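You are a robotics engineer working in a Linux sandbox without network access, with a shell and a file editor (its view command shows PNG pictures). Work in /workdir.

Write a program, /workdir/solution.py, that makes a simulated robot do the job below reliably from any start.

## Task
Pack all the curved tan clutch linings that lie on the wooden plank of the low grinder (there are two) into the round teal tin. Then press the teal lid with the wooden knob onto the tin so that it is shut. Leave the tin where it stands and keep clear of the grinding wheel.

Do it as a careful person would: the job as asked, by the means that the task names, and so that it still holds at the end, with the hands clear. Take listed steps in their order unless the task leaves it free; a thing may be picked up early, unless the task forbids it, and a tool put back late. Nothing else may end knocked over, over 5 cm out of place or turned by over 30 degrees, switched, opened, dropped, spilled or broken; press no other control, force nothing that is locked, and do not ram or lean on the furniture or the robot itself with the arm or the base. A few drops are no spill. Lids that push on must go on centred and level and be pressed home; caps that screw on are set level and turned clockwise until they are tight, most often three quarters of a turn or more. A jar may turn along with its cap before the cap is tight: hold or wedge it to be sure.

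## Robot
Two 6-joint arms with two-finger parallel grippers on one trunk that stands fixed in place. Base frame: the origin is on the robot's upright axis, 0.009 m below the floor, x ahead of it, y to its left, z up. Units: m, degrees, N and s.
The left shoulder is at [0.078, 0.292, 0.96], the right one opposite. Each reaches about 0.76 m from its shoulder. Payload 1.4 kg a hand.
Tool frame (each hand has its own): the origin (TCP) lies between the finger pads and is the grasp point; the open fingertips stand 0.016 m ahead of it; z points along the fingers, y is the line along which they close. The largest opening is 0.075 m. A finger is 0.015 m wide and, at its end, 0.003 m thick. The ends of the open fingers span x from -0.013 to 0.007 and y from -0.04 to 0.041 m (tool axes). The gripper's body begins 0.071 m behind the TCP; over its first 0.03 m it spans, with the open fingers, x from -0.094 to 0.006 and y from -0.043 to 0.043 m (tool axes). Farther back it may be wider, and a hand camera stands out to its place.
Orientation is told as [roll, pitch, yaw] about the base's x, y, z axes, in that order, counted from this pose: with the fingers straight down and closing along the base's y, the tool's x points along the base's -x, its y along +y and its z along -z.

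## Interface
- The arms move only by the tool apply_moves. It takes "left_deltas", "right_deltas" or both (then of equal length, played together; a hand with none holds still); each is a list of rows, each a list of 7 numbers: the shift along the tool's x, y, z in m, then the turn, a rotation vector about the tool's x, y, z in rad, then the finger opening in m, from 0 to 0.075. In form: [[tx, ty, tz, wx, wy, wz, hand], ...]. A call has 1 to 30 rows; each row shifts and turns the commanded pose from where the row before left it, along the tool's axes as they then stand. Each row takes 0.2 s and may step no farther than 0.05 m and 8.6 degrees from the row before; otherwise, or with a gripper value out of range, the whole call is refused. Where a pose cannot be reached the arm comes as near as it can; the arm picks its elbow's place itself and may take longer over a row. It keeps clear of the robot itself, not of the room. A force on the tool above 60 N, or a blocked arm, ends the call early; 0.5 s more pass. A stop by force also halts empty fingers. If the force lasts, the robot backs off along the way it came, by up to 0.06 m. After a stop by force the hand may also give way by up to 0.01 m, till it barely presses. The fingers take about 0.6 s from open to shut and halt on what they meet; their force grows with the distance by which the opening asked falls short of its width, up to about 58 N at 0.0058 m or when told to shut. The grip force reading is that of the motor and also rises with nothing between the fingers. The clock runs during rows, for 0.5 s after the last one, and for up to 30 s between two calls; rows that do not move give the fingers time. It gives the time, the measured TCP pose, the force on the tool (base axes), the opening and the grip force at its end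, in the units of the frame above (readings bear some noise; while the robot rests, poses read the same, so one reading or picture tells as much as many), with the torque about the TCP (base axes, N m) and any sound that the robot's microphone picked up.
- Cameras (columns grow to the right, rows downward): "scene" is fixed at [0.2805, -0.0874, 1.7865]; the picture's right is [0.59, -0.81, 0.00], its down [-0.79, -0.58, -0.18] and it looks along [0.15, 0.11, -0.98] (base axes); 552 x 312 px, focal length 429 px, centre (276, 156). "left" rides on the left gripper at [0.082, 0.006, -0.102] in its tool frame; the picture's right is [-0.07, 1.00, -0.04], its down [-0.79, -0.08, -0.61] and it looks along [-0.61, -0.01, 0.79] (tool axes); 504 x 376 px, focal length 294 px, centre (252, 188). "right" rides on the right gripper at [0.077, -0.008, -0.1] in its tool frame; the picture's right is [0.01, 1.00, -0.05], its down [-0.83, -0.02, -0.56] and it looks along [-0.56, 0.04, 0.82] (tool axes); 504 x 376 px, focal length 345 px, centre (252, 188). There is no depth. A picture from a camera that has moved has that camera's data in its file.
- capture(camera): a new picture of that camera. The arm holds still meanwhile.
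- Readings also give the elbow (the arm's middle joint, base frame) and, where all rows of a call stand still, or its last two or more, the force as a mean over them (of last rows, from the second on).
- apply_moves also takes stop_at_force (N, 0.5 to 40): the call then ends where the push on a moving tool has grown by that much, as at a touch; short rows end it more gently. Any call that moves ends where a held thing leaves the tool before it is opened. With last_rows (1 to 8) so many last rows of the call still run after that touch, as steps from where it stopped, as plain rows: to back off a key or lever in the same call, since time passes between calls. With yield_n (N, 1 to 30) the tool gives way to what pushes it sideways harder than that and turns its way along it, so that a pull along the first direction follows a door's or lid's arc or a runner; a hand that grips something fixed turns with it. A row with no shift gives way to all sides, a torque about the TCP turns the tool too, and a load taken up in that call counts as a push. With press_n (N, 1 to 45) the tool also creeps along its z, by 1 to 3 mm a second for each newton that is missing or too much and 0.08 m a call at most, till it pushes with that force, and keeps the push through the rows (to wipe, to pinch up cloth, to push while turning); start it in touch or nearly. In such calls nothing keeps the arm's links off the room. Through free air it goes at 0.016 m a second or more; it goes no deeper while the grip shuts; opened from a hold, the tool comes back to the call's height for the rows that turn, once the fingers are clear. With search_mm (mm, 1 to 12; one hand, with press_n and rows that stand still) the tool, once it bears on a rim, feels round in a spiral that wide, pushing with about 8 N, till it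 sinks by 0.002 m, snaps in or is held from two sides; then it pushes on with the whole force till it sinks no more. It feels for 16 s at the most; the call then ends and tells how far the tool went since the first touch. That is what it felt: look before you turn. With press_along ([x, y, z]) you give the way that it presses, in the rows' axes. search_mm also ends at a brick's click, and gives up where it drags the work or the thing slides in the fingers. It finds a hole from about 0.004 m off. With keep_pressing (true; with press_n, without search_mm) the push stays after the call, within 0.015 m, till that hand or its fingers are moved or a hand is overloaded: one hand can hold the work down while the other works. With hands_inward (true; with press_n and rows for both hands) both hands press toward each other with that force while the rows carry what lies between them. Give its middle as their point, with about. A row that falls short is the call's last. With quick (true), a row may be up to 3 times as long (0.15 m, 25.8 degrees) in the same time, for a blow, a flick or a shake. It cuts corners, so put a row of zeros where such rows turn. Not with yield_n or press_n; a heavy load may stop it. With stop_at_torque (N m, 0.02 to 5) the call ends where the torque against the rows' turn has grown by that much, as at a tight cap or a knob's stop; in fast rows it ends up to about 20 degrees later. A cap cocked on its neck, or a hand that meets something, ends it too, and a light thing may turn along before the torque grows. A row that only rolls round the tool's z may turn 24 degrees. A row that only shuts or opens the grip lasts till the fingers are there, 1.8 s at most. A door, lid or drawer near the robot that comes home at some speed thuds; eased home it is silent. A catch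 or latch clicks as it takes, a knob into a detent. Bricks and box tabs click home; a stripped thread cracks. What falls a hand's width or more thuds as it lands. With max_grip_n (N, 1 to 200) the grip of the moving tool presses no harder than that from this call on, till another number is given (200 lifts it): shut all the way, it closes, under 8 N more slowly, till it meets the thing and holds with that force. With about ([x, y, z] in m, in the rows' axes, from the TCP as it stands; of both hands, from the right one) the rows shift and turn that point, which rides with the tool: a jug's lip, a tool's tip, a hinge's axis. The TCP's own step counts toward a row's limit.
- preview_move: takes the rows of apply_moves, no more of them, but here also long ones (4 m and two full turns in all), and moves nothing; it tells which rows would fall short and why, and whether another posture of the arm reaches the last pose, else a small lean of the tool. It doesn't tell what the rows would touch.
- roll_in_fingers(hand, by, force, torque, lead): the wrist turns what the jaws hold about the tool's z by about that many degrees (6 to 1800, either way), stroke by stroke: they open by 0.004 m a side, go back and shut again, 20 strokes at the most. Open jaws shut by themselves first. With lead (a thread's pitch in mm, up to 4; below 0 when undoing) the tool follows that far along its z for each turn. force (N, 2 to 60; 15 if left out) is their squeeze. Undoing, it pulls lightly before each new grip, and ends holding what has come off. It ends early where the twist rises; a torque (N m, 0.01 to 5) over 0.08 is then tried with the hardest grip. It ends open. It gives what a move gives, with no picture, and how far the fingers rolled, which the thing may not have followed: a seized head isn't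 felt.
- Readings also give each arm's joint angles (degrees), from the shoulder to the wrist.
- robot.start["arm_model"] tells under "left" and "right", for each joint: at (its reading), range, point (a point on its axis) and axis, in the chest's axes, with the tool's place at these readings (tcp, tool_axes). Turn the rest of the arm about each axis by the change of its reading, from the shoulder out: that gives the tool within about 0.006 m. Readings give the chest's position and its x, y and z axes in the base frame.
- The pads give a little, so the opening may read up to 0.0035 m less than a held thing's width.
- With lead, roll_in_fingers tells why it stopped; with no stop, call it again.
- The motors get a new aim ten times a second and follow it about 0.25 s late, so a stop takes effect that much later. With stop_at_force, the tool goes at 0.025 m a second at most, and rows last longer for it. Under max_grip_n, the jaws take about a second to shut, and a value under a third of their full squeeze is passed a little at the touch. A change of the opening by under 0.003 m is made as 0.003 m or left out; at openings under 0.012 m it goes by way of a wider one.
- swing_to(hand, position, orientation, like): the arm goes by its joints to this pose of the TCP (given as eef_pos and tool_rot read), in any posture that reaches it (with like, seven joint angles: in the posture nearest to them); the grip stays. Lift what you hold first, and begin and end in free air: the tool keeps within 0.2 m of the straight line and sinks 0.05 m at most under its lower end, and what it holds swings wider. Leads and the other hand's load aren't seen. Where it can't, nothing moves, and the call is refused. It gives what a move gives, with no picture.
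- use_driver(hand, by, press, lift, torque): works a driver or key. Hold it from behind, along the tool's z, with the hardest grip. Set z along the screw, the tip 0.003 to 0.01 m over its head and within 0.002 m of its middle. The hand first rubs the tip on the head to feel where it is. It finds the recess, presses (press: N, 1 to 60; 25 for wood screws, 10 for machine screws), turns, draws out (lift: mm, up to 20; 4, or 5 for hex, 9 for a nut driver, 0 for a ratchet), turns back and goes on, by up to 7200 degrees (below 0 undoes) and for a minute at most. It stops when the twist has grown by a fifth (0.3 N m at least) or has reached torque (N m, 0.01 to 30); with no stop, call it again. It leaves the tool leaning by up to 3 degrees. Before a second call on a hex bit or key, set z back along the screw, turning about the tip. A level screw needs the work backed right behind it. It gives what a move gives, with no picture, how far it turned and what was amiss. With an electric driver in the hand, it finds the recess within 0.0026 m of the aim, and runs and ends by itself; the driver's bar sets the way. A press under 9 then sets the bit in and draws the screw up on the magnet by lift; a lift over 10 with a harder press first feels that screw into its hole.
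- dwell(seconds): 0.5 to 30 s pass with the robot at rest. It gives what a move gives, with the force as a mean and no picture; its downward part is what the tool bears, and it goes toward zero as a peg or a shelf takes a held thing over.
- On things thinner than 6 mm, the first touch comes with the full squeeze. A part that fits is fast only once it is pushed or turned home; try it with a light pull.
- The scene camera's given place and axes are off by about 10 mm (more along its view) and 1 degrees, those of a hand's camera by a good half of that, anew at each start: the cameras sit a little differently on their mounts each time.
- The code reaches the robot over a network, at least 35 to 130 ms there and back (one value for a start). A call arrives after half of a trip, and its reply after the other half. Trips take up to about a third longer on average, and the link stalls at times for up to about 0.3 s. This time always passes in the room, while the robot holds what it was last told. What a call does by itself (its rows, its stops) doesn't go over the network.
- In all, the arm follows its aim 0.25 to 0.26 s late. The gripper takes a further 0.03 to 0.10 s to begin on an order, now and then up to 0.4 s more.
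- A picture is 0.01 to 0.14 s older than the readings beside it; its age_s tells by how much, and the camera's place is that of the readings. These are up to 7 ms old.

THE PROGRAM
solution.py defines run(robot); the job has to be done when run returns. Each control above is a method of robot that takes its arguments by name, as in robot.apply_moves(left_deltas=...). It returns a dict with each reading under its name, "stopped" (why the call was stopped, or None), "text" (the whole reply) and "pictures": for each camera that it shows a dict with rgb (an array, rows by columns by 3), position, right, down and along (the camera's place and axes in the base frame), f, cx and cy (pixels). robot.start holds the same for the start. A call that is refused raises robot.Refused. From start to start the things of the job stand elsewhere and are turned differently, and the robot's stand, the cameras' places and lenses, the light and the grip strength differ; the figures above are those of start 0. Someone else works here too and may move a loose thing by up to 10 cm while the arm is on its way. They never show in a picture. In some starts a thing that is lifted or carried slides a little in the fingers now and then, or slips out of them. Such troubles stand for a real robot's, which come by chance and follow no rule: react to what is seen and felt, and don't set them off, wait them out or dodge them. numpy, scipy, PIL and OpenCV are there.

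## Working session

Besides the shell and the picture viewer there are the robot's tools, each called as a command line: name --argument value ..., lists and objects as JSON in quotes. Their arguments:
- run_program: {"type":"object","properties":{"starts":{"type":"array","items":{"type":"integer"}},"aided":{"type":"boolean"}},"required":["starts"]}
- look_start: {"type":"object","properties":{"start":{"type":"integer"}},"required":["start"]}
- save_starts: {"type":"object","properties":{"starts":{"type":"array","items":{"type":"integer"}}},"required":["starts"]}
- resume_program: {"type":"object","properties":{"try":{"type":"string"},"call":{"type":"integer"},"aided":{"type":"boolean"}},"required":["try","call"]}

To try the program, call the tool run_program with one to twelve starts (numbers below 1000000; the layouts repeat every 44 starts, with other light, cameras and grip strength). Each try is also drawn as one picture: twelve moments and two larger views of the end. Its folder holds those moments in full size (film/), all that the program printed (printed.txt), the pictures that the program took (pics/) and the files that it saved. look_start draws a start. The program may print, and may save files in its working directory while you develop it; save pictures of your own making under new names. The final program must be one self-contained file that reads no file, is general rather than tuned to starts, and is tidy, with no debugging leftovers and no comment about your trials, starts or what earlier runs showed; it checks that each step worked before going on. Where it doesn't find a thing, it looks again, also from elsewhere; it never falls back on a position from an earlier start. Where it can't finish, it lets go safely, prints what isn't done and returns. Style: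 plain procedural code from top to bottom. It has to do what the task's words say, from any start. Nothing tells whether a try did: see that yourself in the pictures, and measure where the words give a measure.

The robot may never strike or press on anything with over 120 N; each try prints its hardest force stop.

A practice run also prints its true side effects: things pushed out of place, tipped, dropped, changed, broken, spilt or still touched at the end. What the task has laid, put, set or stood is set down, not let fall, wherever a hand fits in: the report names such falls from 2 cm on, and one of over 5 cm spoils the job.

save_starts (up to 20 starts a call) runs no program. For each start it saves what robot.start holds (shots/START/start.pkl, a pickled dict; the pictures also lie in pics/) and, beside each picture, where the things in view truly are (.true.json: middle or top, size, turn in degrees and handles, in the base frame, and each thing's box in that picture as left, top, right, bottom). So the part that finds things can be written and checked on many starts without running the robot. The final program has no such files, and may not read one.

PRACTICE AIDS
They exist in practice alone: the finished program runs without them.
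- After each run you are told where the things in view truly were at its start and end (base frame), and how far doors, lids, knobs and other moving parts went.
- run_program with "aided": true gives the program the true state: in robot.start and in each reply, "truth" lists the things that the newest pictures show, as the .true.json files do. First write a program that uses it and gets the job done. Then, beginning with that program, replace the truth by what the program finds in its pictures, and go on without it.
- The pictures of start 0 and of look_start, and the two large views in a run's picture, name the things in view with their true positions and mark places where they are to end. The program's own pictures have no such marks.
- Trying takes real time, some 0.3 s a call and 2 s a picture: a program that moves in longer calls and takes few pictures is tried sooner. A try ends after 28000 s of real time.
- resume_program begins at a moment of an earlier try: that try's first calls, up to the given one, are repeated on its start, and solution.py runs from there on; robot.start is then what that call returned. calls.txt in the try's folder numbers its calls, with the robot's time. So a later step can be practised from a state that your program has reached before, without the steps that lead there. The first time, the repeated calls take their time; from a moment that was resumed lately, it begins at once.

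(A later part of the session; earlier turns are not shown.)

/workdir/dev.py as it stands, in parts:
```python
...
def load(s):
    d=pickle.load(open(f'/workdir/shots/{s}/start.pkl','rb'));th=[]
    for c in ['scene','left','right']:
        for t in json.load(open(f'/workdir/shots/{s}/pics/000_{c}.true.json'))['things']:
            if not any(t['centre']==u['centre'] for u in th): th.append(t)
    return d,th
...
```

```bash
cd /workdir && cat src/p3.py
```

```text
# ---------------------------------------------------------------- linings in pictures

def arch(lengthwise, across, sink=0.0):
    """Points of a lining's back, from -1 to 1 each way, with the origin under its middle."""
    angle, radius = np.multiply(lengthwise, LINING_HALF_ARC), LINING_RADIUS - sink
    return xyz(radius * np.sin(angle), np.multiply(across, LINING_WIDTH / 2),
               radius * np.cos(angle) - LINING_RADIUS + LINING_HEIGHT)


def lining_pose(w, spot):
    """A spot is x, y and heading on the plank, in the grinder's frame."""
    return thing_pose(w, "grinder") @ frame(spot * [1, 1, 0], spot * [0, 0, 1])


def add_tan_map(w, view):
    """Brightness and tan colour of each pixel, with the grey wheel as the measure of the colour cast."""
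    logs = np.log(view.rgb + 8)
    tint = logs[..., :2] - logs[..., 1:]
    angle = np.linspace(0, 2 * np.pi, 60)
    face = carry(inv(camera_pose(view, w.x)) @ thing_pose(w, "grinder"),
                 HUB + xyz(-0.013, 0.075 * np.sin(angle), 0.075 * np.cos(angle)))
    usable = in_sight(view, cover(w, view, "grinder"), face) & (sample(view.rgb, project(view, face))[:, 1] < 235)
    if usable.sum() > 8:
        view.arm.grey = np.median(sample(tint, project(view, face))[usable], 0)
    red, yellow = np.moveaxis(tint - view.arm.grey, -1, 0)
    tan = np.clip([(yellow - 0.1) / 0.14, 2 + red / 0.05, 1.5 + (yellow - red) / 0.05], 0, 1).prod(0)
    glare = np.clip((view.rgb[..., 0] / max(view.rgb[..., 0].max(), 230) - 0.88) / 0.06, 0, 1)
    view.tan = np.float32(np.dstack([logs[..., 0], 2 * yellow, np.maximum(tan, 0.6 * glare)]))
    view.depth = cover(w, view)


def lining_evidence(view, seen):
    """For poses in the camera's frame: how much a lining shows there, and what share of it is in sight."""
    border = subdivide(np.array([[-1, -1], [1, -1], [1, 1], [-1, 1], [-1, -1]]), [16, 8, 16, 8])
    middles = (border[1:] + border[:-1]) / 2
    eye = inv(seen)[..., :3, 3]
    points, outward = edge_points([arch(*border.T)], eye)
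    deep, inner, outer, beyond = (
        sample(view.tan, project(view, carry(seen, probes))) for probes in
        (arch(*(middles * [0.88, 0.55]).T), points - 0.001 * outward, points + 0.001 * outward, points + 0.004 * outward))
    step, mottle = (uniform_filter1d(np.nan_to_num(inner - other)[..., :2], 3, -2, mode="wrap") for other in (outer, deep))
    evidence = (0.32 * np.tanh(step[..., 0] / 0.12) + 0.35 * np.tanh(norm(step, axis=-1) / 0.2)
                - 0.2 * np.tanh(norm(mottle, axis=-1) / 0.2) + 0.33 * deep[..., 2] - 0.1 * beyond[..., 2])
    facing = ((arch(*middles.T, -1) - points) * unit(eye[..., None, :] - points)).sum(-1) > 0.15
    visible = facing & in_sight(view, view.depth, carry(seen, points)) & np.isfinite(evidence)
    return np.where(visible, evidence, 0).mean(-1), visible.mean(-1)


def lining_score(w, views, spots):
    poses = lining_pose(w, spots)
    evidence, share = np.sum([lining_evidence(view, inv(camera_pose(view, w.x)) @ poses) for view in views], 0)
    return evidence / (np.maximum(share, 0.6) + 0.3)


def find_linings(w, views, count):
    """Search the whole free end of the plank for up to so many linings."""
    def score(spots):
        spine = carry(lining_pose(w, spots), arch(np.linspace(-0.8, 0.8, 5), 0))
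        gaps = distances(w, spine)
        free = np.min([gaps[name].min(1) for name in gaps if name != "plank"], 0) > 0.004
        outside = norm(spine[:, 2] - place_of(w, "tin"), axis=1) > TIN_RADIUS
        return lining_score(w, views, spots) * free * outside
    w.linings = []
    spots = scatter(40000, [PLANK_LOW[0], PLANK_LOW[1], 0], [0.04, PLANK_HIGH[1], np.pi])
    spots = spots[np.argsort(np.concatenate([score(batch) for batch in np.split(spots, 80)]))[-3000:]]
    for _ in range(count):
        spot, quality = search(score, spots, [0.003, 0.003, 0.1])
        debug(f"lining {spot} {quality:.2f}")  # DEV
        if quality > 0.42:
            w.linings.append(spot)


# ---------------------------------------------------------------- planning

def cylinder(radial, axial, radius, low, high):
    side, end = radial - radius, np.maximum(low - axial, axial - high)
    return np.hypot(np.maximum(side, 0), np.maximum(end, 0)) + np.minimum(np.maximum(side, end), 0)


def box(points, low, high):
    x, y, z = np.moveaxis(np.maximum(low - points, points - high), -1, 0)
    outside = np.sqrt(np.maximum(x, 0) ** 2 + np.maximum(y, 0) ** 2 + np.maximum(z, 0) ** 2)
    return outside + np.minimum(np.maximum(np.maximum(x, y), z), 0)


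def distances(w, points):
    """Distance of the points from each solid that stands in the room."""
    if "grinder" not in w.things:
        return {"grinder": points[..., 2] - w.safe_height}
    local = carry(inv(thing_pose(w, "grinder")), points)
    radial = np.hypot(local[..., 1], local[..., 2] - HUB[2])
    parts = [cylinder(radial, local[..., 0], *part) for part in GRINDER_PARTS]
    gaps = {"grinder": np.min(parts, 0), "plank": box(local, PLANK_LOW, PLANK_HIGH)}
    for name, thing in w.things.items():
        if name != "grinder" and not thing.holder:
            x, y, z = np.moveaxis(carry(inv(thing_pose(w, name)), points), -1, 0)
            radial = np.hypot(x, y)
            if name == "tin":
                gaps[name] = cylinder(abs(radial - TIN_RADIUS), z, 0.0005, 0, TIN_HEIGHT)
            else:
                gaps[name] = np.minimum(cylinder(radial, z, LID_RADIUS, 0, 0.022), cylinder(radial, z, 0.011, 0, LID_HEIGHT))
    if w.linings:
        low, high = arch(-1, -1) * [1, 1, 0], arch(1, 1) * [1, 1, 0] + LINING_HEIGHT * UP
        gaps["lining"] = np.min([box(carry(inv(lining_pose(w, spot)), points), low, high) for spot in w.linings], 0)
    return gaps


def room(w, arm, q, width=None, ignore=()):
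    """The arm's clearance at true joint angles, in multiples of the least that is wanted."""
    balls = np.vstack([hand_balls(arm, arm.width if width is None else width), arm.load])
    centres, radii = body(arm, q, balls)
    wanted = dict(MARGINS, plank=np.where(radii < 0.005, 0.002, 0.01))
    shares = [((gap - radii - arm.doubt) / wanted[name]).min(-1)
              for name, gap in distances(w, centres).items() if name not in ignore]
    other, sizes = body(arm.other, true_joints(w, arm.other), np.array([[-0.02, 0, -0.04, 0.07], [0, 0, -0.13, 0.11]]))
    large = radii > 0.012
    large[9:20] = True
    apart = norm(centres[..., large, None, :] - other, axis=-1) - sizes - radii[large, None]
    shares.append(apart.min((-1, -2)) / 0.01)
    return -np.log(np.exp(-4 * np.clip(shares, -20, 20)).sum(0)) / 4


def joints_for(w, arm, poses):
    """True joint angles for tool poses, and a penalty for those at the end of the arm's range."""
    q, spare = inverse(arm, poses)
    read = q - joint_error(w, arm, arm.q)
    slack = np.minimum(read - arm.limits[0], arm.limits[1] - read).min(-1)
    return q, np.maximum(0.003 - spare, 0) * 300 + np.maximum(0.1 - slack, 0) * 10


def escape(w, arm, pose, width):
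    """Short steps from a tight pose out to free air, as true joint angles."""
    path = [joints_for(w, arm, pose)[0]]
    heading, best = UP, room(w, arm, path[0], width)
    while best < 2.5 and len(path) < 20:
        ways = unit(heading + RANDOM.normal(size=(150, 3)) * 0.7)
        q, strain = joints_for(w, arm, frame(0.007 * ways) @ pose)
        rooms = room(w, arm, q, width) - strain
        pick = np.argmax(np.minimum(rooms, best + 1) + 0.15 * ways @ heading + 0.1 * ways @ UP)
        heading, best, pose = ways[pick], rooms[pick], frame(0.007 * ways[pick]) @ pose
        path.append(q[pick])
    return path


def route(w, arm, goal, width):
    """A clear path to a tool pose, as true joint angles."""
    out, back = escape(w, arm, tool_pose(w, arm), width), escape(w, arm, goal, width)
    a, b = out[-1], back[-1]
    enough = min(2, room(w, arm, np.array([a, b]), width).min() - 0.2)
    def legs(via):
        return np.concatenate([np.linspace(a, via, 12, axis=-2), np.linspace(via, b, 12, axis=-2)], -2)
    def score(via):
        clear = room(w, arm, legs(via).reshape(-1, 6), width).reshape(len(via), -1)
        length = norm(via - a, axis=1) + norm(via - b, axis=1)
        beyond = np.maximum(arm.limits[0] + 0.2 - via, via - arm.limits[1] + 0.2).clip(0).sum(1)
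        return np.minimum(clear.min(1), enough) - 0.2 * length - 3 * beyond
    via = (a + b) / 2
    for spread in (0.2, 0.3, 0.3, 0.2, 0.2, 0.1, 0.1):
        if room(w, arm, legs(via), width).min() >= enough:
            break
        options = np.vstack([via, via + RANDOM.normal(size=(60, 6)) * spread])
        via = options[score(options).argmax()]
    debug(f"route {len(out)} {len(back)} enough {enough:.1f} got {room(w, arm, legs(via), width).min():.1f} ends {room(w, arm, np.array(out), width).min():.1f} {room(w, arm, np.array(back), width).min():.1f}")  # DEV
    if room(w, arm, legs(via), width).min() < min(0.7, enough):
        raise Stuck("there is no clear path for the arm")
    return out + [via] + back[::-1]


def downward(heading, pitch, roll=0.0):
    """Tool orientations: the fingers point down, pitched towards the heading and rolled about it."""
    return frame(turn=along(heading, UP)) @ frame(turn=along(roll, X)) @ frame(turn=along(np.pi - pitch, Y))


def pin(turned, tool_point, place):
    """Shift tool poses so that a point of the tool lies at a place."""
    return frame(place) @ turned @ frame(-np.asarray(tool_point))


# ---------------------------------------------------------------- moving

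def read_arms(w, reply):
    for arm in w.arms:
        arm.q = inverse(arm, read_pose(reply, arm.hand))[0]
        arm.width = reply[arm.hand + "_width"]


def send(w, arm, poses, **options):
    """Command these tool poses, one a row. Gives the last reply."""
    for first in range(0, len(poses), 30):
        chain = np.array([arm.command, *poses[first:first + 30]])
        steps = inv(chain[:-1]) @ chain[1:]
        rows = np.column_stack([steps[:, :3, 3], turn_of(steps), np.full(len(steps), arm.grip)])
        reply = w.robot.apply_moves(**{arm.hand + "_deltas": rows.tolist()}, **options)
        read_arms(w, reply)
        arm.command = chain[-1]
        if reply["stopped"]:
            debug("STOPPED " + reply["text"])  # DEV
            arm.command = read_pose(reply, arm.hand)
            break
    return reply


def follow(w, arm, path):
    """Go through true joint angles, slowly where it is tight. The command leads each joint by its friction."""
    path = np.array([true_joints(w, arm), *path])
    poses, rooms = forward(arm, path), room(w, arm, path)
    steps = inv(poses[:-1]) @ poses[1:]
    sizes = np.maximum(norm(steps[:, :3, 3], axis=1), 0.3 * norm(turn_of(steps), axis=1))
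    paces = np.interp(np.minimum(rooms[:-1], rooms[1:]), [1, 3], [0.008, 0.025])
    read = np.array([arm.q] + [q - joint_error(w, arm, q - path[0] + arm.q) for q in path[1:]])
    targets = subdivide(read, np.ceil(sizes / paces + 1e-6).astype(int))
    lead, turning, commands = inverse(arm, arm.command)[0] - arm.q, arm.q, []
    driven = np.zeros(6, bool)
    for target in targets[1:]:
        moves = abs(target - turning) > 0.0012
        arm.rising = np.where(moves, target > turning, arm.rising).astype(int)
        turning = np.where(moves, target, turning)
        lead = np.where(moves, arm.lead[arm.rising, range(6)], lead)
        driven |= moves
        commands.append(target + lead)
    if send(w, arm, forward(arm, np.array(commands)))["stopped"]:
        return False
    arm.lead[arm.rising[driven], driven] = (commands[-1] - arm.q)[driven].clip(-0.05, 0.05)
    return True


def glide(w, arm, goal, within=0.0012):
    """Go straight to a near pose, and correct what is left over."""
    for _ in range(4):
        here = tool_pose(w, arm)
        step = inv(here) @ goal
        size = max(norm(step[:3, 3]), 0.1 * norm(turn_of(step)))
        debug(f"  glide {(goal - here)[:3, 3].round(4) * 1000} {np.degrees(norm(turn_of(step))):.1f}")  # DEV
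        if size < within:
            break
        shares = np.linspace(0, 1, 2 + int(size / 0.008))[1:]
        poses = here @ frame(along(shares, step[:3, 3]), along(shares, turn_of(step)))
        if not follow(w, arm, inverse(arm, poses)[0]):
            return False
    return True


def travel(w, arm, goal, width=None):
    """Go to a pose by a clear path, taking on the given opening once in free air."""
    if width is not None and width != arm.grip:
        out = escape(w, arm, tool_pose(w, arm), max(width, arm.width))
        if len(out) > 1:
            follow(w, arm, escape(w, arm, tool_pose(w, arm), arm.width))
        arm.grip = arm.width = width
    return follow(w, arm, route(w, arm, goal, arm.width))


def set_fingers(w, arm, width, **options):
    arm.grip = width
    send(w, arm, [arm.command] * 2, **options)


def rest(w, arm):
    """Draw the hand back in front of its own shoulder."""
    goal = pin(downward(0, 0), [0, 0, 0], arm.point[0] + [0.28, 0, -0.03])
    if norm((tool_pose(w, arm) - goal)[:3, 3]) > 0.04:
        travel(w, arm, goal, OPEN)


# ---------------------------------------------------------------- looking

def capture(w, camera):
    return w.robot.capture(camera=camera)["pictures"][camera]


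def look(w, arm, view=None):
    """Take a hand picture and learn from it; its `found` names the things that were seen."""
    view = view or read_view(capture(w, arm.hand))
    for each in w.arms:
        note_posture(w, each)
    view.arm, view.q, view.slot = arm, arm.q, arm.slots[-1]
    view.arms = [(each, each.q, each.slots[-1], each.width) for each in w.arms]
    before = tool_pose(w, arm)  # DEV
    view.found = {name for name in ("grinder", "tin", "lid") if name in w.things and track(w, view, name)}
    for name in ("lid", "tin", "grinder"):
        if name not in w.things:
            if view.found and discover(w, view, name):
                view.found.add(name)
        elif name not in view.found and track(w, view, name, 0 if name == "grinder" or w.things[name].holder else 0.04):
            debug(f"second search found {name}")  # DEV
            view.found.add(name)
    if len(view.found) > 1:
        arm.doubt = 0
    if "grinder" in w.things:
        add_tan_map(w, view)
    debug(f"look {arm.hand} {sorted(view.found)} hand shift {(tool_pose(w, arm) - before)[:3, 3].round(4) * 1000}", w, view)  # DEV
    return view


def viewpoint(w, arm, points, elevation, distance, ignore=(), avoid=()):
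    """A tool pose whose camera sees the points past its fingers, from about this elevation and distance."""
    middle = points.mean(0)
    def poses(c):
        return pin(downward(*c.T[:3]), carry(arm.mount, xyz(c.T[3], c.T[4], 1) * c[:, 5:]), middle)
    def score(c):
        camera = poses(c) @ arm.mount
        eye = camera[:, :3, 3]
        x, y, z = np.moveaxis(carry(inv(camera), points), -1, 0)
        inside = np.clip(np.min([arm.field[0] - abs(x / z), arm.field[1] + y / z, -0.05 - y / z], 0) / 0.1, -1, 1)
        rays = points[:, None] + unit(eye[:, None] - points)[:, :, None] * np.arange(0.012, 0.2, 0.014)[:, None]
        gaps = [gap.min(-1) for name, gap in distances(w, rays).items() if name not in ("plank", "lining", *ignore)]
        seen = np.minimum(inside, np.all(np.greater(gaps, 0.004), 0))
        q, strain = joints_for(w, arm, poses(c))
        stale = sum(np.maximum(1 - norm(eye - old, axis=1) / 0.12, 0) for old in avoid)
        return (4 * seen.mean(1) + np.minimum(room(w, arm, q, OPEN), 3) - 3 * strain - stale
                - 3 * abs(np.arcsin(unit(eye - middle)[:, 2]) - elevation) - 6 * abs(c[:, 5] - distance)
                - 0.1 * norm(q - arm.q, axis=1))
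    low = [-2.5, -0.5, -0.6, -0.3, -0.4, distance - 0.02]
    high = [2.5, 1.2, 0.6, 0.3, -0.2, distance + 0.12]
    best = search(score, scatter(1000, low, high), [0.2, 0.15, 0.15, 0.08, 0.04, 0.02], 5)[0]
    return poses(best[None])[0]


def survey(w):
    """Find the lid, the tin and the grinder, and calibrate both hand cameras."""
    place = find_lid(w.robot.start["pictures"]["scene"])
    pictures = {arm.hand: [read_view(w.robot.start["pictures"][arm.hand])] for arm in w.arms}
    for arm in w.arms:
        rest(w, arm)
        calibrate_mount(arm, pictures[arm.hand] + [read_view(capture(w, arm.hand))])
    place = find_lid(capture(w, "scene"))
    if place is None:
        raise Stuck("the lid was not found")
    slot = add_unknowns(w, np.zeros((6, 0)), [*place, 0, 0, 0], [0.025, 0.025, 0.05, 0, 0, 0])
    w.things["lid"] = Record(slot=slot, holder=None)
    views, eyes = [], []
    for arm in (w.arms[0], w.arms[0], w.arms[1]) * 2:
        known = [place_of(w, name) for name in w.things]
        around = np.mean(known, 0) + polar(0.13, np.arange(8)[:, None] * np.pi / 4, [0, 0.1]).reshape(-1, 3)
        travel(w, arm, viewpoint(w, arm, around, 0.95, 0.4, ("grinder", "tin", "lid"), eyes))
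        views.append(look(w, arm))
        eyes.append(camera_pose(views[-1], w.x)[:3, 3])
        if len(w.things) == 3 and len(views) > 1:
            return views
    raise Stuck("the tin or the grinding wheel was not found")


def look_for_linings(w, views, count):
    """Look over the plank from further places until so many linings are seen on it."""
    grid = xyz(np.linspace(-0.17, -0.03, 5)[:, None], np.linspace(-0.09, 0.09, 6), 0.01).reshape(-1, 3)
    eyes = []
    for arm in (w.arms[1], w.arms[1], w.arms[0], w.arms[1], w.arms[0]):
        points = carry(thing_pose(w, "grinder"), grid)
        points = points[cdist(points, [place_of(w, "tin"), place_of(w, "lid")]).min(1) > 0.06]
        rest(w, arm.other)
        travel(w, arm, viewpoint(w, arm, points, 0.95, 0.27, avoid=eyes), OPEN)
        views.append(look(w, arm))
        eyes.append(camera_pose(views[-1], w.x)[:3, 3])
        views[:] = [view for view in views if view.found and hasattr(view, "tan")]
        if len(eyes) > 1:
            find_linings(w, views, count)
            if len(w.linings) == count:
                return
```

```bash
cd /workdir && cat src/p4.py src/p5.py src/p9.py src/devtail.py exp/e4.py dev.py replay.py
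```

```text
# ---------------------------------------------------------------- packing the linings

PINCH = np.array([-0.001, 0, 0.008])  # where the fingertips meet a lining, in the tool frame


def pinch_pose(w, spot, grasp, width):
    """Tool poses for grasps: heading against the lining, pitch, roll, and shift along and across it."""
    heading, pitch, roll, lengthwise, across = grasp.T
    turned = downward(heading, pitch, roll)
    tips = xyz([0.006, 0.006, -0.007, -0.007], np.array([1, -1, 1, -1]) * (width / 2 + 0.002), 0.016)
    height = 0.003 - carry(turned, tips - PINCH)[..., 2].min(-1)
    return lining_pose(w, spot) @ pin(turned, PINCH, xyz(lengthwise, across, height))


def plan_pinch(w, arm, spot, width):
    """The best grasp of a lining with this arm and opening, and its score."""
    def score(grasps):
        pose = pinch_pose(w, spot, grasps, width)
        q, strain = joints_for(w, arm, pose)
        above = joints_for(w, arm, frame(0.012 * UP) @ pose)[0]
        clear = np.minimum(room(w, arm, q, width), room(w, arm, above, width) + 0.2)
        return (np.minimum(clear, 1.3) - strain - 0.6 * np.sin(grasps[:, 0]) ** 2 - 0.1 * grasps[:, 1] ** 2
                - (grasps[:, 2] * (width + 0.02) / 0.02) ** 4 - (grasps[:, 3] / 0.02) ** 2 - (grasps[:, 4] / 0.01) ** 2)
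    grasps = scatter(4000, [-np.pi, -0.5, -0.25, -0.005, 0], [np.pi, 1.4, 0.25, 0.005, 0])
    grasps = grasps[np.argsort(joints_for(w, arm, pinch_pose(w, spot, grasps, width))[1])[:700]]
    return search(score, grasps, [0.1, 0.1, 0.06, 0.003, 0.001], 6)


def refine_lining(w, views, spot, reach):
    spots = spot + RANDOM.normal(size=(400, 3)) * [reach, reach, 15 * reach]
    return search(lambda s: lining_score(w, views, s), spots, [0.001, 0.001, 0.04], 4)


def pick_lining(w, views, index, arm, grasp, width):
    rest(w, arm.other)
    spot = w.linings[index]
    travel(w, arm, frame(0.012 * UP) @ pinch_pose(w, spot, grasp, width), width)
    view = look(w, arm)
    spot, quality = refine_lining(w, views + [view], spot, 0.002)
    debug(f"refined {spot} {quality:.2f} alone {refine_lining(w, [view], spot, 0.002)}")  # DEV
    w.linings[index] = spot
    glide(w, arm, pinch_pose(w, spot, grasp, width))
    look(w, arm)  # DEV
    set_fingers(w, arm, 0, max_grip_n=25)
    debug(f"width {arm.width}")  # DEV
    look(w, arm)  # DEV
    if not 0.014 < arm.width < 0.03:
        set_fingers(w, arm, width)
        return False
    squared = spot + [0, 0, np.arctan(np.tan(grasp[0]))]
    points = carry(inv(tool_pose(w, arm)) @ lining_pose(w, squared), arch(np.linspace(-0.95, 0.95, 7)[:, None], [-0.8, 0.8], 0.002).reshape(-1, 3))
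    del w.linings[index]
    glide(w, arm, frame(0.01 * UP) @ tool_pose(w, arm), 0.005)
    arm.load = np.column_stack([points, np.full(len(points), 0.002)])
    return True


def lay_in_tin(w, arm, floor):
    """Lower the held lining until it is just over the given height in the tin, and let go."""
    lining = arm.load[:, :3]
    def poses(c):
        return pin(downward(*c.T[:3]), lining.mean(0), place_of(w, "tin") + c[..., 3:])
    def score(c):
        q, strain = joints_for(w, arm, poses(c))
        points = carry(poses(c), lining) - place_of(w, "tin")
        inside = (TIN_RADIUS - 0.004 - norm(points[..., :2], axis=-1).max(1)) / MARGINS["tin"]
        return (np.minimum(np.minimum(room(w, arm, q, 0.03), inside), 1.6) - strain - 60 * c[:, 5]
                - 300 * np.maximum(floor - points[..., 2].min(1), 0) - 0.05 * norm(q - arm.q, axis=1))
    options = scatter(2000, [-2.5, -0.3, -0.3, 0, 0, 0.015], [2.5, 0.9, 0.3, 0, 0, 0.035])
    best, quality = search(score, options, [0.15, 0.1, 0.1, 0.003, 0.003, 0.003])
    debug(f"lay {best} {quality:.2f}")  # DEV
    raised = frame((TIN_HEIGHT + 0.012 - floor) * UP)
    travel(w, arm, raised @ poses(best))
    look(w, arm)
    glide(w, arm, raised @ poses(best), 0.003)
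    glide(w, arm, poses(best), 0.003)
    arm.load = np.zeros((0, 4))
    set_fingers(w, arm, 0.03)
    glide(w, arm, raised @ poses(best), 0.01)
    loosen(w, "tin", 0.001)


def pack_linings(w, views):
    for packed in range(2):
        look_for_linings(w, views, 2 - packed)
        plans = [(*plan_pinch(w, arm, spot, width), index, arm, width) for index, spot in enumerate(w.linings)
                 for arm in w.arms for width in (0.036, 0.052)]
        grasp, quality, index, arm, width = max(plans, key=lambda plan: plan[1])
        debug(f"grasp {index} {arm.hand} {width} {grasp} {quality:.2f}")  # DEV
        if pick_lining(w, views, index, arm, grasp, width):
            lay_in_tin(w, arm, 0.007 + 0.006 * packed)
        views = []


# ---------------------------------------------------------------- the lid

def knob_pose(place, hold):
    """Tool poses that hold a lid at this place: heading, pitch, roll, and the knob's depth in the fingers."""
    return pin(downward(*hold.T[:3]), xyz(-0.003, 0, hold.T[3]), place + KNOB_HEIGHT * UP)


def plan_hold(w, arm):
    """The most upright hold on the knob that also reaches the tin; its last number is the turn on the way."""
    def score(holds):
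        q, strain = joints_for(w, arm, knob_pose(place_of(w, "lid"), holds))
        turned = holds + holds[:, 4:] * [1, 0, 0, 0, 0]
        q_tin, strain_tin = joints_for(w, arm, knob_pose(place_of(w, "tin") + 0.03 * UP, turned))
        clear = np.minimum(room(w, arm, q, 0.045, ["lid"]), room(w, arm, q_tin, 0.045, ["lid"]))
        return (np.minimum(clear, 1.8) - strain - strain_tin - abs(holds[:, 1]) - (holds[:, 2] / 0.1) ** 2
                - ((holds[:, 3] - 0.005) / 0.005) ** 2 - 0.1 * abs(holds[:, 4]) - 0.5 * abs(q_tin[:, 4] - np.pi / 2))
    holds = scatter(2000, [-2, 0, 0, 0.005, -0.5], [2, 1.3, 0, 0.008, 0.5])
    return search(score, holds, [0.1, 0.1, 0.02, 0.001, 0.1])


def lid_goal(w, arm, height):
    """The tool pose that holds the lid level, centred and with its lower edge this high over the tin's rim."""
    lid = thing_pose(w, "lid")
    level = frame(turn=np.cross(lid[:3, 2], UP))
    return pin(level, lid[:3, 3], place_of(w, "tin") + (TIN_HEIGHT + height) * UP) @ tool_pose(w, arm)


def take_lid(w, arm, hold):
    travel(w, arm, frame(0.025 * UP) @ knob_pose(place_of(w, "lid"), hold), 0.045)
    look(w, arm)
    glide(w, arm, knob_pose(place_of(w, "lid"), hold))
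    set_fingers(w, arm, 0, max_grip_n=200)
    debug(f"knob width {arm.width}")  # DEV
    if not 0.015 < arm.width < 0.028:
        set_fingers(w, arm, 0.045)
        return False
    note_posture(w, arm)
    lid = w.things["lid"]
    lid.anchor = inv(tool_pose(w, arm))
    rim = carry(lid.anchor @ thing_pose(w, "lid"), polar(LID_RADIUS - 0.008, np.arange(20) * np.pi / 10, 0.008))
    lid.holder = arm
    loosen(w, "lid", 0.002, 0.002, 0.04)
    glide(w, arm, frame(0.065 * UP) @ tool_pose(w, arm), 0.01)
    arm.load = np.column_stack([rim, np.full(len(rim), 0.01)])
    return True


def let_go_of_lid(w, arm):
    pose, lid = thing_pose(w, "lid"), w.things["lid"]
    lid.slot = add_unknowns(w, np.zeros((6, len(w.x))), [*pose[:3, 3], *np.cross(UP, pose[:3, 2])], [0.003, 0.003, 0.003, 0.06, 0.06, 0])
    lid.holder, arm.load = None, np.zeros((0, 4))
    set_fingers(w, arm, 0.045)


def lid_state(w):  # DEV
    lid = thing_pose(w, "lid")  # DEV
    return f"lid-rim {((lid[:3, 3] - place_of(w, 'tin') - TIN_HEIGHT * UP) * 1000).round(1)} tilt {np.degrees(lid[:2, 2]).round(1)}"  # DEV


def begin(robot):
    left, right = (read_arm(robot.start, hand) for hand in ("left", "right"))
    left.other, right.other = right, left
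    return Record(robot=robot, arms=[left, right], things={}, linings=[], x=np.zeros(0), cov=np.zeros((0, 0)),
                  safe_height=min(left.command[2, 3], right.command[2, 3]) - 0.08)


def run(robot):
    w = begin(robot)
    pack_linings(w, survey(w))
    for arm in w.arms:
        rest(w, arm)


import pickle, time, traceback
np.set_printoptions(precision=4, suppress=True, linewidth=200)
LOG = []; TRACKS = []; T0 = time.time(); CLOCK = [0]; WORLD = []
def debug_track(**k): TRACKS.append(k)
def debug(text, w=None, view=None):
    if view is not None:
        im = np.ascontiguousarray(LOG[-1][2]['pictures'][view.arm.hand]['rgb'][..., ::-1]); C = inv(camera_pose(view, w.x))
        def dot(q, c):
            if abs(q).max() < 2000: cv2.circle(im, tuple((q * 4).round().astype(int).tolist()), 4, c, -1, 8, 2)
        for r in TRACKS:
            text += f" {r['name']}:{r['share']:.2f}/{r['visible'].sum()}/{np.median(abs(r['misses'])):.2f}"
            for q, vis, u in zip(r['pixels'], r['visible'], r['use']): dot(q, (0, 255, 255) if u else (0, 0, 255) if vis else (255, 0, 0))
        TRACKS.clear()
        for s in w.linings:
            for q in project(view, carry(C @ lining_pose(w, s), arch(np.linspace(-1, 1, 7)[:, None], [-1, 1]).reshape(-1, 3))): dot(q, (255, 0, 255))
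        for q in project(view, carry(inv(view.arm.mount), view.arm.load[:, :3])): dot(q, (0, 255, 0))
        cv2.imwrite(f"v{len(LOG) - 1:03d}_{view.arm.hand}.jpg", im[::-1, ::-1], [1, 92])
    print(f"[{len(LOG) - 1} t={CLOCK[0]:.0f}] {text}", file=open("dbg.txt", "a"))
class Rec:
    def __init__(s, r): s.r = r; s.start = r.start; s.Refused = r.Refused; LOG.append(('start', {}, r.start))
    def __getattr__(s, n):
        f = getattr(s.r, n)
        def g(**k):
            o = f(**k); LOG.append((n, k, o)); CLOCK[0] = o.get('t', CLOCK[0]); return o
        return g
real_run = run; real_begin = begin
def begin(r): WORLD.append(real_begin(r)); return WORLD[0]
def run(robot):
    try: real_run(Rec(robot))
    except Exception: print(traceback.format_exc()[-700:])
    finally:
        pickle.dump(LOG, open('log.pkl', 'wb')); debug(f"end real {time.time() - T0:.0f} s")
        WORLD[0].robot = None; pickle.dump(WORLD[0], open('world.pkl', 'wb'))
def run(robot):
    w = begin(robot)
    survey(w)
    arm, watcher = w.arms
    hold, quality = plan_hold(w, arm)
    debug(f"hold {hold} {quality}")
    rim = place_of(w, "tin") + polar(0.055, np.arange(8)[:, None] * np.pi / 4, [0, 0.08]).reshape(-1, 3)
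    travel(w, watcher, viewpoint(w, watcher, rim, 0.7, 0.3, ("tin", "lid"))); look(w, watcher)
    travel(w, watcher, viewpoint(w, watcher, rim, 0.25, 0.28, ("tin", "lid"))); look(w, watcher)
    take_lid(w, arm, hold)
    def rep(tag):
        o = [o for n, k, o in LOG if 'left_wrist_force' in o][-1]
        debug(f"{tag} {lid_state(w)} F={o['left_wrist_force']} T={o['left_ft_torque']} lead={np.degrees(inverse(arm, arm.command)[0] - arm.q).round(2)} w={arm.width} {[l for l in o['text'].splitlines() if 'ound' in l or 'click' in l]}")
    glide(w, arm, lid_goal(w, arm, 0.012), 0.003)
    for h in (0.005, 0.002):
        look(w, arm); rep('own'); look(w, watcher); rep('watch')
        glide(w, arm, lid_goal(w, arm, h), 0.0007)
    look(w, watcher); rep('watch')
    goal = lid_goal(w, arm, 0)
    for h in (-0.002, -0.006, -0.01):
        follow(w, arm, [inverse(arm, frame(h * UP) @ goal)[0]]); loosen(w, "lid", 0.001, 0.001, 0.02); loosen(w, "tin", 0.001); rep(f'down {h}'); look(w, watcher); rep('watch')
    for n in (10, 25, 45):
        o = send(w, arm, [arm.command] * 10, press_n=n, press_along=(tool_pose(w, arm)[:3, :3].T @ -UP).tolist()); debug(o['text'])
        loosen(w, "lid", 0.002, 0.002, 0.04); loosen(w, "tin", 0.002); rep(f'press {n}'); look(w, watcher); rep('watch')
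    let_go_of_lid(w, arm); rep('open')
    glide(w, arm, frame(0.04 * UP) @ tool_pose(w, arm), 0.01); look(w, watcher); rep('end')
import glob,pickle,json,os,sys,time
def debug_track(**k): pass
def debug(*a): pass
for f_ in sorted(glob.glob('/workdir/src/p*.py')): exec(compile(open(f_).read(),f_,'exec'))
np.set_printoptions(precision=4,suppress=True,linewidth=200)
STARTS=sorted(int(x) for x in os.listdir('/workdir/shots'))
def load(s):
    d=pickle.load(open(f'/workdir/shots/{s}/start.pkl','rb'));th=[]
    for c in ['scene','left','right']:
        for t in json.load(open(f'/workdir/shots/{s}/pics/000_{c}.true.json'))['things']:
            if not any(t['centre']==u['centre'] for u in th): th.append(t)
    return d,th
def truth(th):
    tin=[t for t in th if t['name']=='packing tin'][0];a=np.radians(tin['yaw']+31.4);u=polar(1,a,0);v=np.cross(UP,u)
    o=np.r_[tin['centre'][:2],tin['foot_top_z'][0]]
    r=dict(tin=np.r_[o,0,0,0],lid=np.r_[o+.0225*u+.115*v,0,0,0],grinder=np.r_[o+.137*u-.009*v,0,0,a],lin=[])
    for t in th:
        if t['name']=='lid': r['lid'][:3]=np.r_[t['centre'][:2],t['foot_top_z'][0]]
        if t['name']=='low grinder wheel': r['grinder'][:2]=t['pivot'][:2]
        if t['name']=='clutch lining': r['lin'].append(np.r_[t['centre'][:2],t['foot_top_z'][0],np.radians(t['yaw'])])
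    return r
def montage(ims,out,n):
    h=max(i.shape[0] for i in ims);w=max(i.shape[1] for i in ims);M=np.zeros((h*((len(ims)+n-1)//n),w*n,3),'u1')
    for k,i in enumerate(ims): M[k//n*h:k//n*h+i.shape[0],k%n*w:k%n*w+i.shape[1]]=i
    cv2.imwrite(out,M)
# python3 -i style: replay(run, upto) re-runs a run's own solution.py against its log and returns the frames at that call
import pickle,os,sys,tempfile
class Stop(BaseException): pass
def replay(run,upto):
    L=pickle.load(open(run+'/log.pkl','rb'));G={'__name__':'sol'};exec(compile(open(run+'/solution.py').read(),run+'/solution.py','exec'),G);frames={}
    class Fake:
        start=L[0][2];Refused=KeyError;i=0
        def __getattr__(s,n):
            def f(**k):
                s.i+=1
                if s.i>upto or s.i>=len(L):
                    fr=sys._getframe(1)
                    while fr: frames.setdefault(fr.f_code.co_name,dict(fr.f_locals));fr=fr.f_back
                    raise Stop
                assert L[s.i][0]==n,(s.i,n);return L[s.i][2]
            return f
    G['debug']=lambda *a:None;G['debug_track']=lambda **k:None
    try: G['real_run'](Fake())
    except Stop: pass
    G['w']=G['WORLD'][0];G['L']=L
    return G,frames
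```

```bash
cd /workdir && ls runs runs/010_start7 runs/010_start7/film && cat runs/010_start7/dbg.txt | cut -c1-400 | tail -60; cat kin.py | head -40; python3 -c "
import pickle,numpy as np
d=pickle.load(open('shots/7/start.pkl','rb'))
for h in ('left','right'):
  for k,v in d['arm_model'][h].items(): print(h,k,np.round(v,3).tolist())
"
```

```text
runs:
004_start25
005_start0
006_start0
007_start11
007_start25
007_start3
008_start1
008_start18
008_start21
008_start22
008_start31
008_start40
009_start7
010_start3
010_start7

runs/010_start7:
calls.txt
dbg.txt
film
film.png
log.pkl
pics
printed.txt
solution.py
v007_left.jpg
v009_left.jpg
v011_right.jpg
v013_left.jpg
v015_left.jpg
v017_right.jpg
v019_right.jpg
v021_left.jpg
v030_left.jpg
v031_right.jpg
v036_left.jpg
v037_right.jpg
v042_right.jpg
v044_right.jpg
v046_right.jpg
v048_right.jpg
v050_right.jpg
v052_right.jpg
v054_right.jpg
v060_right.jpg
world.pkl

runs/010_start7/film:
00_0s.png
01_5s.png
02_13s.png
03_20s.png
04_30s.png
05_36s.png
06_46s.png
07_53s.png
08_59s.png
09_65s.png
10_77s.png
11_77s.png
[49 t=67] press 10 lid-rim [ 13.5  -9.  -15.7] tilt [-2.2  0.2] F=[-6.1, 5.6, 10.2] T=[0.18, 0.31, 0.0] lead=[-0.08 -2.5   3.28  0.98 -0.02 -0.26] w=0.0203 []
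[50 t=67] look right ['grinder', 'lid'] hand shift [0. 0. 0.] grinder:0.79/19/0.20 tin:0.03/64/5.00 lid:0.69/54/0.21 tin:0.62/64/0.24
[50 t=67] watch lid-rim [ 14.1  -9.  -14.7] tilt [-0.8 -0.4] F=[-6.1, 5.6, 10.2] T=[0.18, 0.31, 0.0] lead=[-0.08 -2.5   3.28  0.98 -0.02 -0.26] w=0.0203 []
[51 t=68] t: 68.2
left_eef_pos: [0.529, -0.044, 0.6326]
left_tool_rot: [-3.8, -50.1, -25.6]
left_wrist_force: [-3.8, 2.8, 7.7]
left_ft_torque: [0.16, 0.11, 0.03]
left_width: 0.0203
left_finger_force: 50.7
left_joint angles: [37.1, 76.1, 0.0, 81.4, -27.5, 95.0, 7.4]
left_elbow: [0.28, 0.1329, 1.024]
left hand out of reach, approached as far as the arm can: row 1 (row 1: the arm would meet the robot's body; short by 0.0 m and 0.0 degrees)
right_eef_pos: [0.3439, 0.0005, 0.672]
right_tool_rot: [15.3, -50.9, -3.0]
right_wrist_force: [0.8, 0.3, 1.9]
right_ft_torque: [-0.08, 0.05, -0.01]
right_width: 0.0751
right_finger_force: 0.0
right_joint angles: [54.8, 55.5, 0.0, 131.4, -52.6, 119.5, 37.8]
right_elbow: [0.197, -0.106, 1.1089]
left joints allow a turn about the tool's z of: [0.0, -110.0]
chest position: [-0.0001, -0.0001, 0.96]
chest axes: [[1.0, 0.0, 0.0001], [0.0, 1.0, 0.0], [-0.0001, 0.0, 1.0]]
heard: snap
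[51 t=68] press 25 lid-rim [ 15.6 -10.3 -14.3] tilt [-1.  -0.3] F=[-3.8, 2.8, 7.7] T=[0.16, 0.11, 0.03] lead=[-0.12 -2.68  3.61  1.13 -0.09 -0.24] w=0.0203 []
[52 t=68] look right ['grinder', 'lid', 'tin'] hand shift [ 0.1 -0.   0. ] grinder:0.79/19/0.20 tin:0.66/64/0.67 lid:0.74/62/0.31
[52 t=68] watch lid-rim [  3.   -0.5 -14.3] tilt [-0.9 -0.4] F=[-3.8, 2.8, 7.7] T=[0.16, 0.11, 0.03] lead=[-0.12 -2.68  3.61  1.13 -0.09 -0.24] w=0.0203 []
[53 t=69] t: 69.3
left_eef_pos: [0.529, -0.0441, 0.6326]
left_tool_rot: [-3.8, -50.1, -25.6]
left_wrist_force: [-4.0, 2.5, 6.5]
left_ft_torque: [0.15, 0.13, 0.08]
left_width: 0.0203
left_finger_force: 51.3
left_joint angles: [37.1, 76.1, 0.0, 81.4, -27.5, 95.0, 7.4]
left_elbow: [0.28, 0.1329, 1.024]
left hand out of reach, approached as far as the arm can: row 1 (row 1: the arm would meet the robot's body; short by 0.0 m and 0.0 degrees)
right_eef_pos: [0.3439, 0.0005, 0.672]
right_tool_rot: [15.3, -50.9, -3.0]
right_wrist_force: [0.2, 0.0, 1.3]
right_ft_torque: [-0.06, -0.01, 0.01]
right_width: 0.0751
right_finger_force: 0.1
right_joint angles: [54.8, 55.5, 0.0, 131.4, -52.6, 119.5, 37.8]
right_elbow: [0.197, -0.106, 1.1089]
left joints allow a turn about the tool's z of: [0.0, -110.0]
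chest position: [-0.0001, -0.0001, 0.96]
chest axes: [[1.0, 0.0, 0.0001], [0.0, 1.0, 0.0], [-0.0001, 0.0, 1.0]]
[53 t=69] press 45 lid-rim [  3.   -0.6 -14.3] tilt [-0.9 -0.4] F=[-4.0, 2.5, 6.5] T=[0.15, 0.13, 0.08] lead=[-0.13 -2.69  3.63  1.12 -0.1  -0.25] w=0.0203 []
[54 t=69] look right ['grinder', 'lid', 'tin'] hand shift [ 0.  0. -0.] grinder:0.79/19/0.00 tin:0.62/64/0.36 lid:0.74/62/0.26
[54 t=69] watch lid-rim [  2.   -0.  -14.4] tilt [-0.9 -0.3] F=[-4.0, 2.5, 6.5] T=[0.15, 0.13, 0.08] lead=[-0.13 -2.69  3.63  1.12 -0.1  -0.25] w=0.0203 []
[55 t=72] open lid-rim [  2.   -0.  -14.4] tilt [-0.9 -0.3] F=[1.2, -1.3, 0.0] T=[0.01, 0.0, -0.03] lead=[-0.16 -2.52  3.56  1.24  0.06 -0.23] w=0.0454 []
[55 t=72]   glide [ 0.  0. 40.] 0.0
[56 t=73]   glide [-5.8  3.6 16.4] 1.6
[57 t=75]   glide [13.4 -6.7 25.6] 2.8
[58 t=76]   glide [-9.4  6.7  4.4] 2.3
[60 t=77] look right ['grinder', 'lid', 'tin'] hand shift [-0.1 -0.1  0. ] grinder:0.79/19/0.00 tin:0.64/64/0.40 lid:0.76/66/0.25
[60 t=77] end lid-rim [  2.4   0.4 -14.5] tilt [-0.9 -0.5] F=[5.5, -3.1, -5.7] T=[0.05, -0.02, -0.06] lead=[-0.28 -5.31  2.57  2.63 -0.23 -0.21] w=0.0454 []
[60 t=77] end real 116 s
import numpy as np
from scipy.spatial.transform import Rotation as Rot
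J=[0,1,3,4,5,6]
def rot(v):
    a=np.linalg.norm(v)
    if a<1e-12: return np.eye(3)
    x,y,z=v/a;K=np.array([[0,-z,y],[z,0,-x],[-y,x,0]])
    return np.eye(3)+np.sin(a)*K+(1-np.cos(a))*K@K
def model(d,hand):
    m=d['arm_model'][hand]; c=np.array(d['chest position'])
    ax=np.array(m['axis'])[J]; ax/=np.linalg.norm(ax,axis=1)[:,None]
    U,_,V=np.linalg.svd(np.array(m['tool_axes']).T)
    return dict(at=np.radians(m['at'])[J],lim=np.radians(m['range'])[J],pt=np.array(m['point'])[J]+c,ax=ax,tcp=np.array(m['tcp'])+c,R=U@V)
def fk(m,q,jac=False):
    R=np.eye(3);t=np.zeros(3);pts=[];axs=[]
    for i in range(6):
        pts.append(R@m['pt'][i]+t);axs.append(R@m['ax'][i])
        Ri=rot(m['ax'][i]*(q[i]-m['at'][i]))
        t=t+R@(m['pt'][i]-Ri@m['pt'][i]);R=R@Ri
    p=R@m['tcp']+t;Rt=R@m['R']
    if not jac: return p,Rt
    pts=np.array(pts);axs=np.array(axs)
    return p,Rt,np.vstack([np.cross(axs,p-pts).T,axs.T]),pts
def ik(m,p,R,q=None,it=60):
    q=m['at'].copy() if q is None else q.copy()
    W=np.array([1,1,1,.2,.2,.2])
    for k in range(it):
        p0,R0,Jc,_=fk(m,q,True)
        e=np.r_[p-p0,Rot.from_matrix(R@R0.T).as_rotvec()]*W
        if np.linalg.norm(e)<1e-5:break
        A=Jc*W[:,None]
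        dq=np.linalg.solve(A.T@A+1e-4*np.eye(6),A.T@e)
        q=np.clip(q+dq*min(1,.4/np.abs(dq).max()),m['lim'][:,0],m['lim'][:,1])
    return q,np.linalg.norm(e)
R0=np.diag([-1.,1,-1])
def toolR(rpy): return Rot.from_euler('xyz',rpy,degrees=True).as_matrix()@R0
left at [28.78, 34.58, 0.0, 81.54, 63.37, 90.3, 28.65]
left range [[-148.0, 173.0], [-88.0, 118.0], [0.0, 0.0], [2.0, 175.0], [-88.0, 88.0], [2.0, 178.0], [-118.0, 118.0]]
left point [[0.06, 0.3, -0.041], [0.078, 0.29, 0.0], [0.078, 0.29, 0.0], [0.209, 0.218, 0.217], [0.425, 0.1, 0.163], [0.46, 0.08, 0.09], [0.426, 0.099, 0.054]]
left axis [[0.0, 0.0, -1.0], [0.481, 0.876, 0.0], [0.0, 0.0, 0.0], [0.481, 0.876, 0.0], [0.481, 0.876, 0.0], [0.876, -0.481, 0.009], [-0.01, -0.0, 1.0]]Traceback (most recent call last):
  File "<string>", line 5, in <module>
    for k,v in d['arm_model'][h].items(): print(h,k,np.round(v,3).tolist())
                                                    ~~~~~~~~^^^^^
    return _wrapfunc(a, 'round', decimals=decimals, out=out)
    return _wrapit(obj, method, *args, **kwds)
    result = getattr(arr, method)(*args, **kwds)
numpy._core._exceptions._UFuncOutputCastingError: Cannot cast ufunc 'multiply' output from dtype('float64') to dtype('bool') with casting rule 'same_kind'
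```

look_start --start 7

```text
t: 0.0
left_eef_pos: [0.3832, 0.0996, 0.8825]
left_tool_rot: [0.0, -0.6, -0.1]
left_wrist_force: [-0.6, 0.6, 0.7]
left_ft_torque: [0.0, -0.03, 0.01]
left_width: 0.0751
left_finger_force: 0.0
left_joint angles: [28.8, 34.6, 0.0, 81.5, 63.4, 90.3, 28.6]
left_elbow: [0.209, 0.2179, 1.177]
right_eef_pos: [0.4089, -0.1959, 0.9033]
right_tool_rot: [0.4, 0.0, 0.0]
right_wrist_force: [0.9, -1.3, 0.1]
right_ft_torque: [-0.02, 0.0, -0.01]
right_width: 0.0751
right_finger_force: 0.0
right_joint angles: [14.7, 31.4, 0.0, 82.0, 66.6, 89.6, 14.7]
right_elbow: [0.2122, -0.26, 1.1851]
chest position: [0.0, -0.0001, 0.96]
chest axes: [[1.0, 0.0, 0.0], [0.0, 1.0, 0.0], [0.0, 0.0, 1.0]]
pictures: runs/011_start7/pics/000_scene.png, runs/011_start7/pics/000_right.png, runs/011_start7/pics/000_left.png
```

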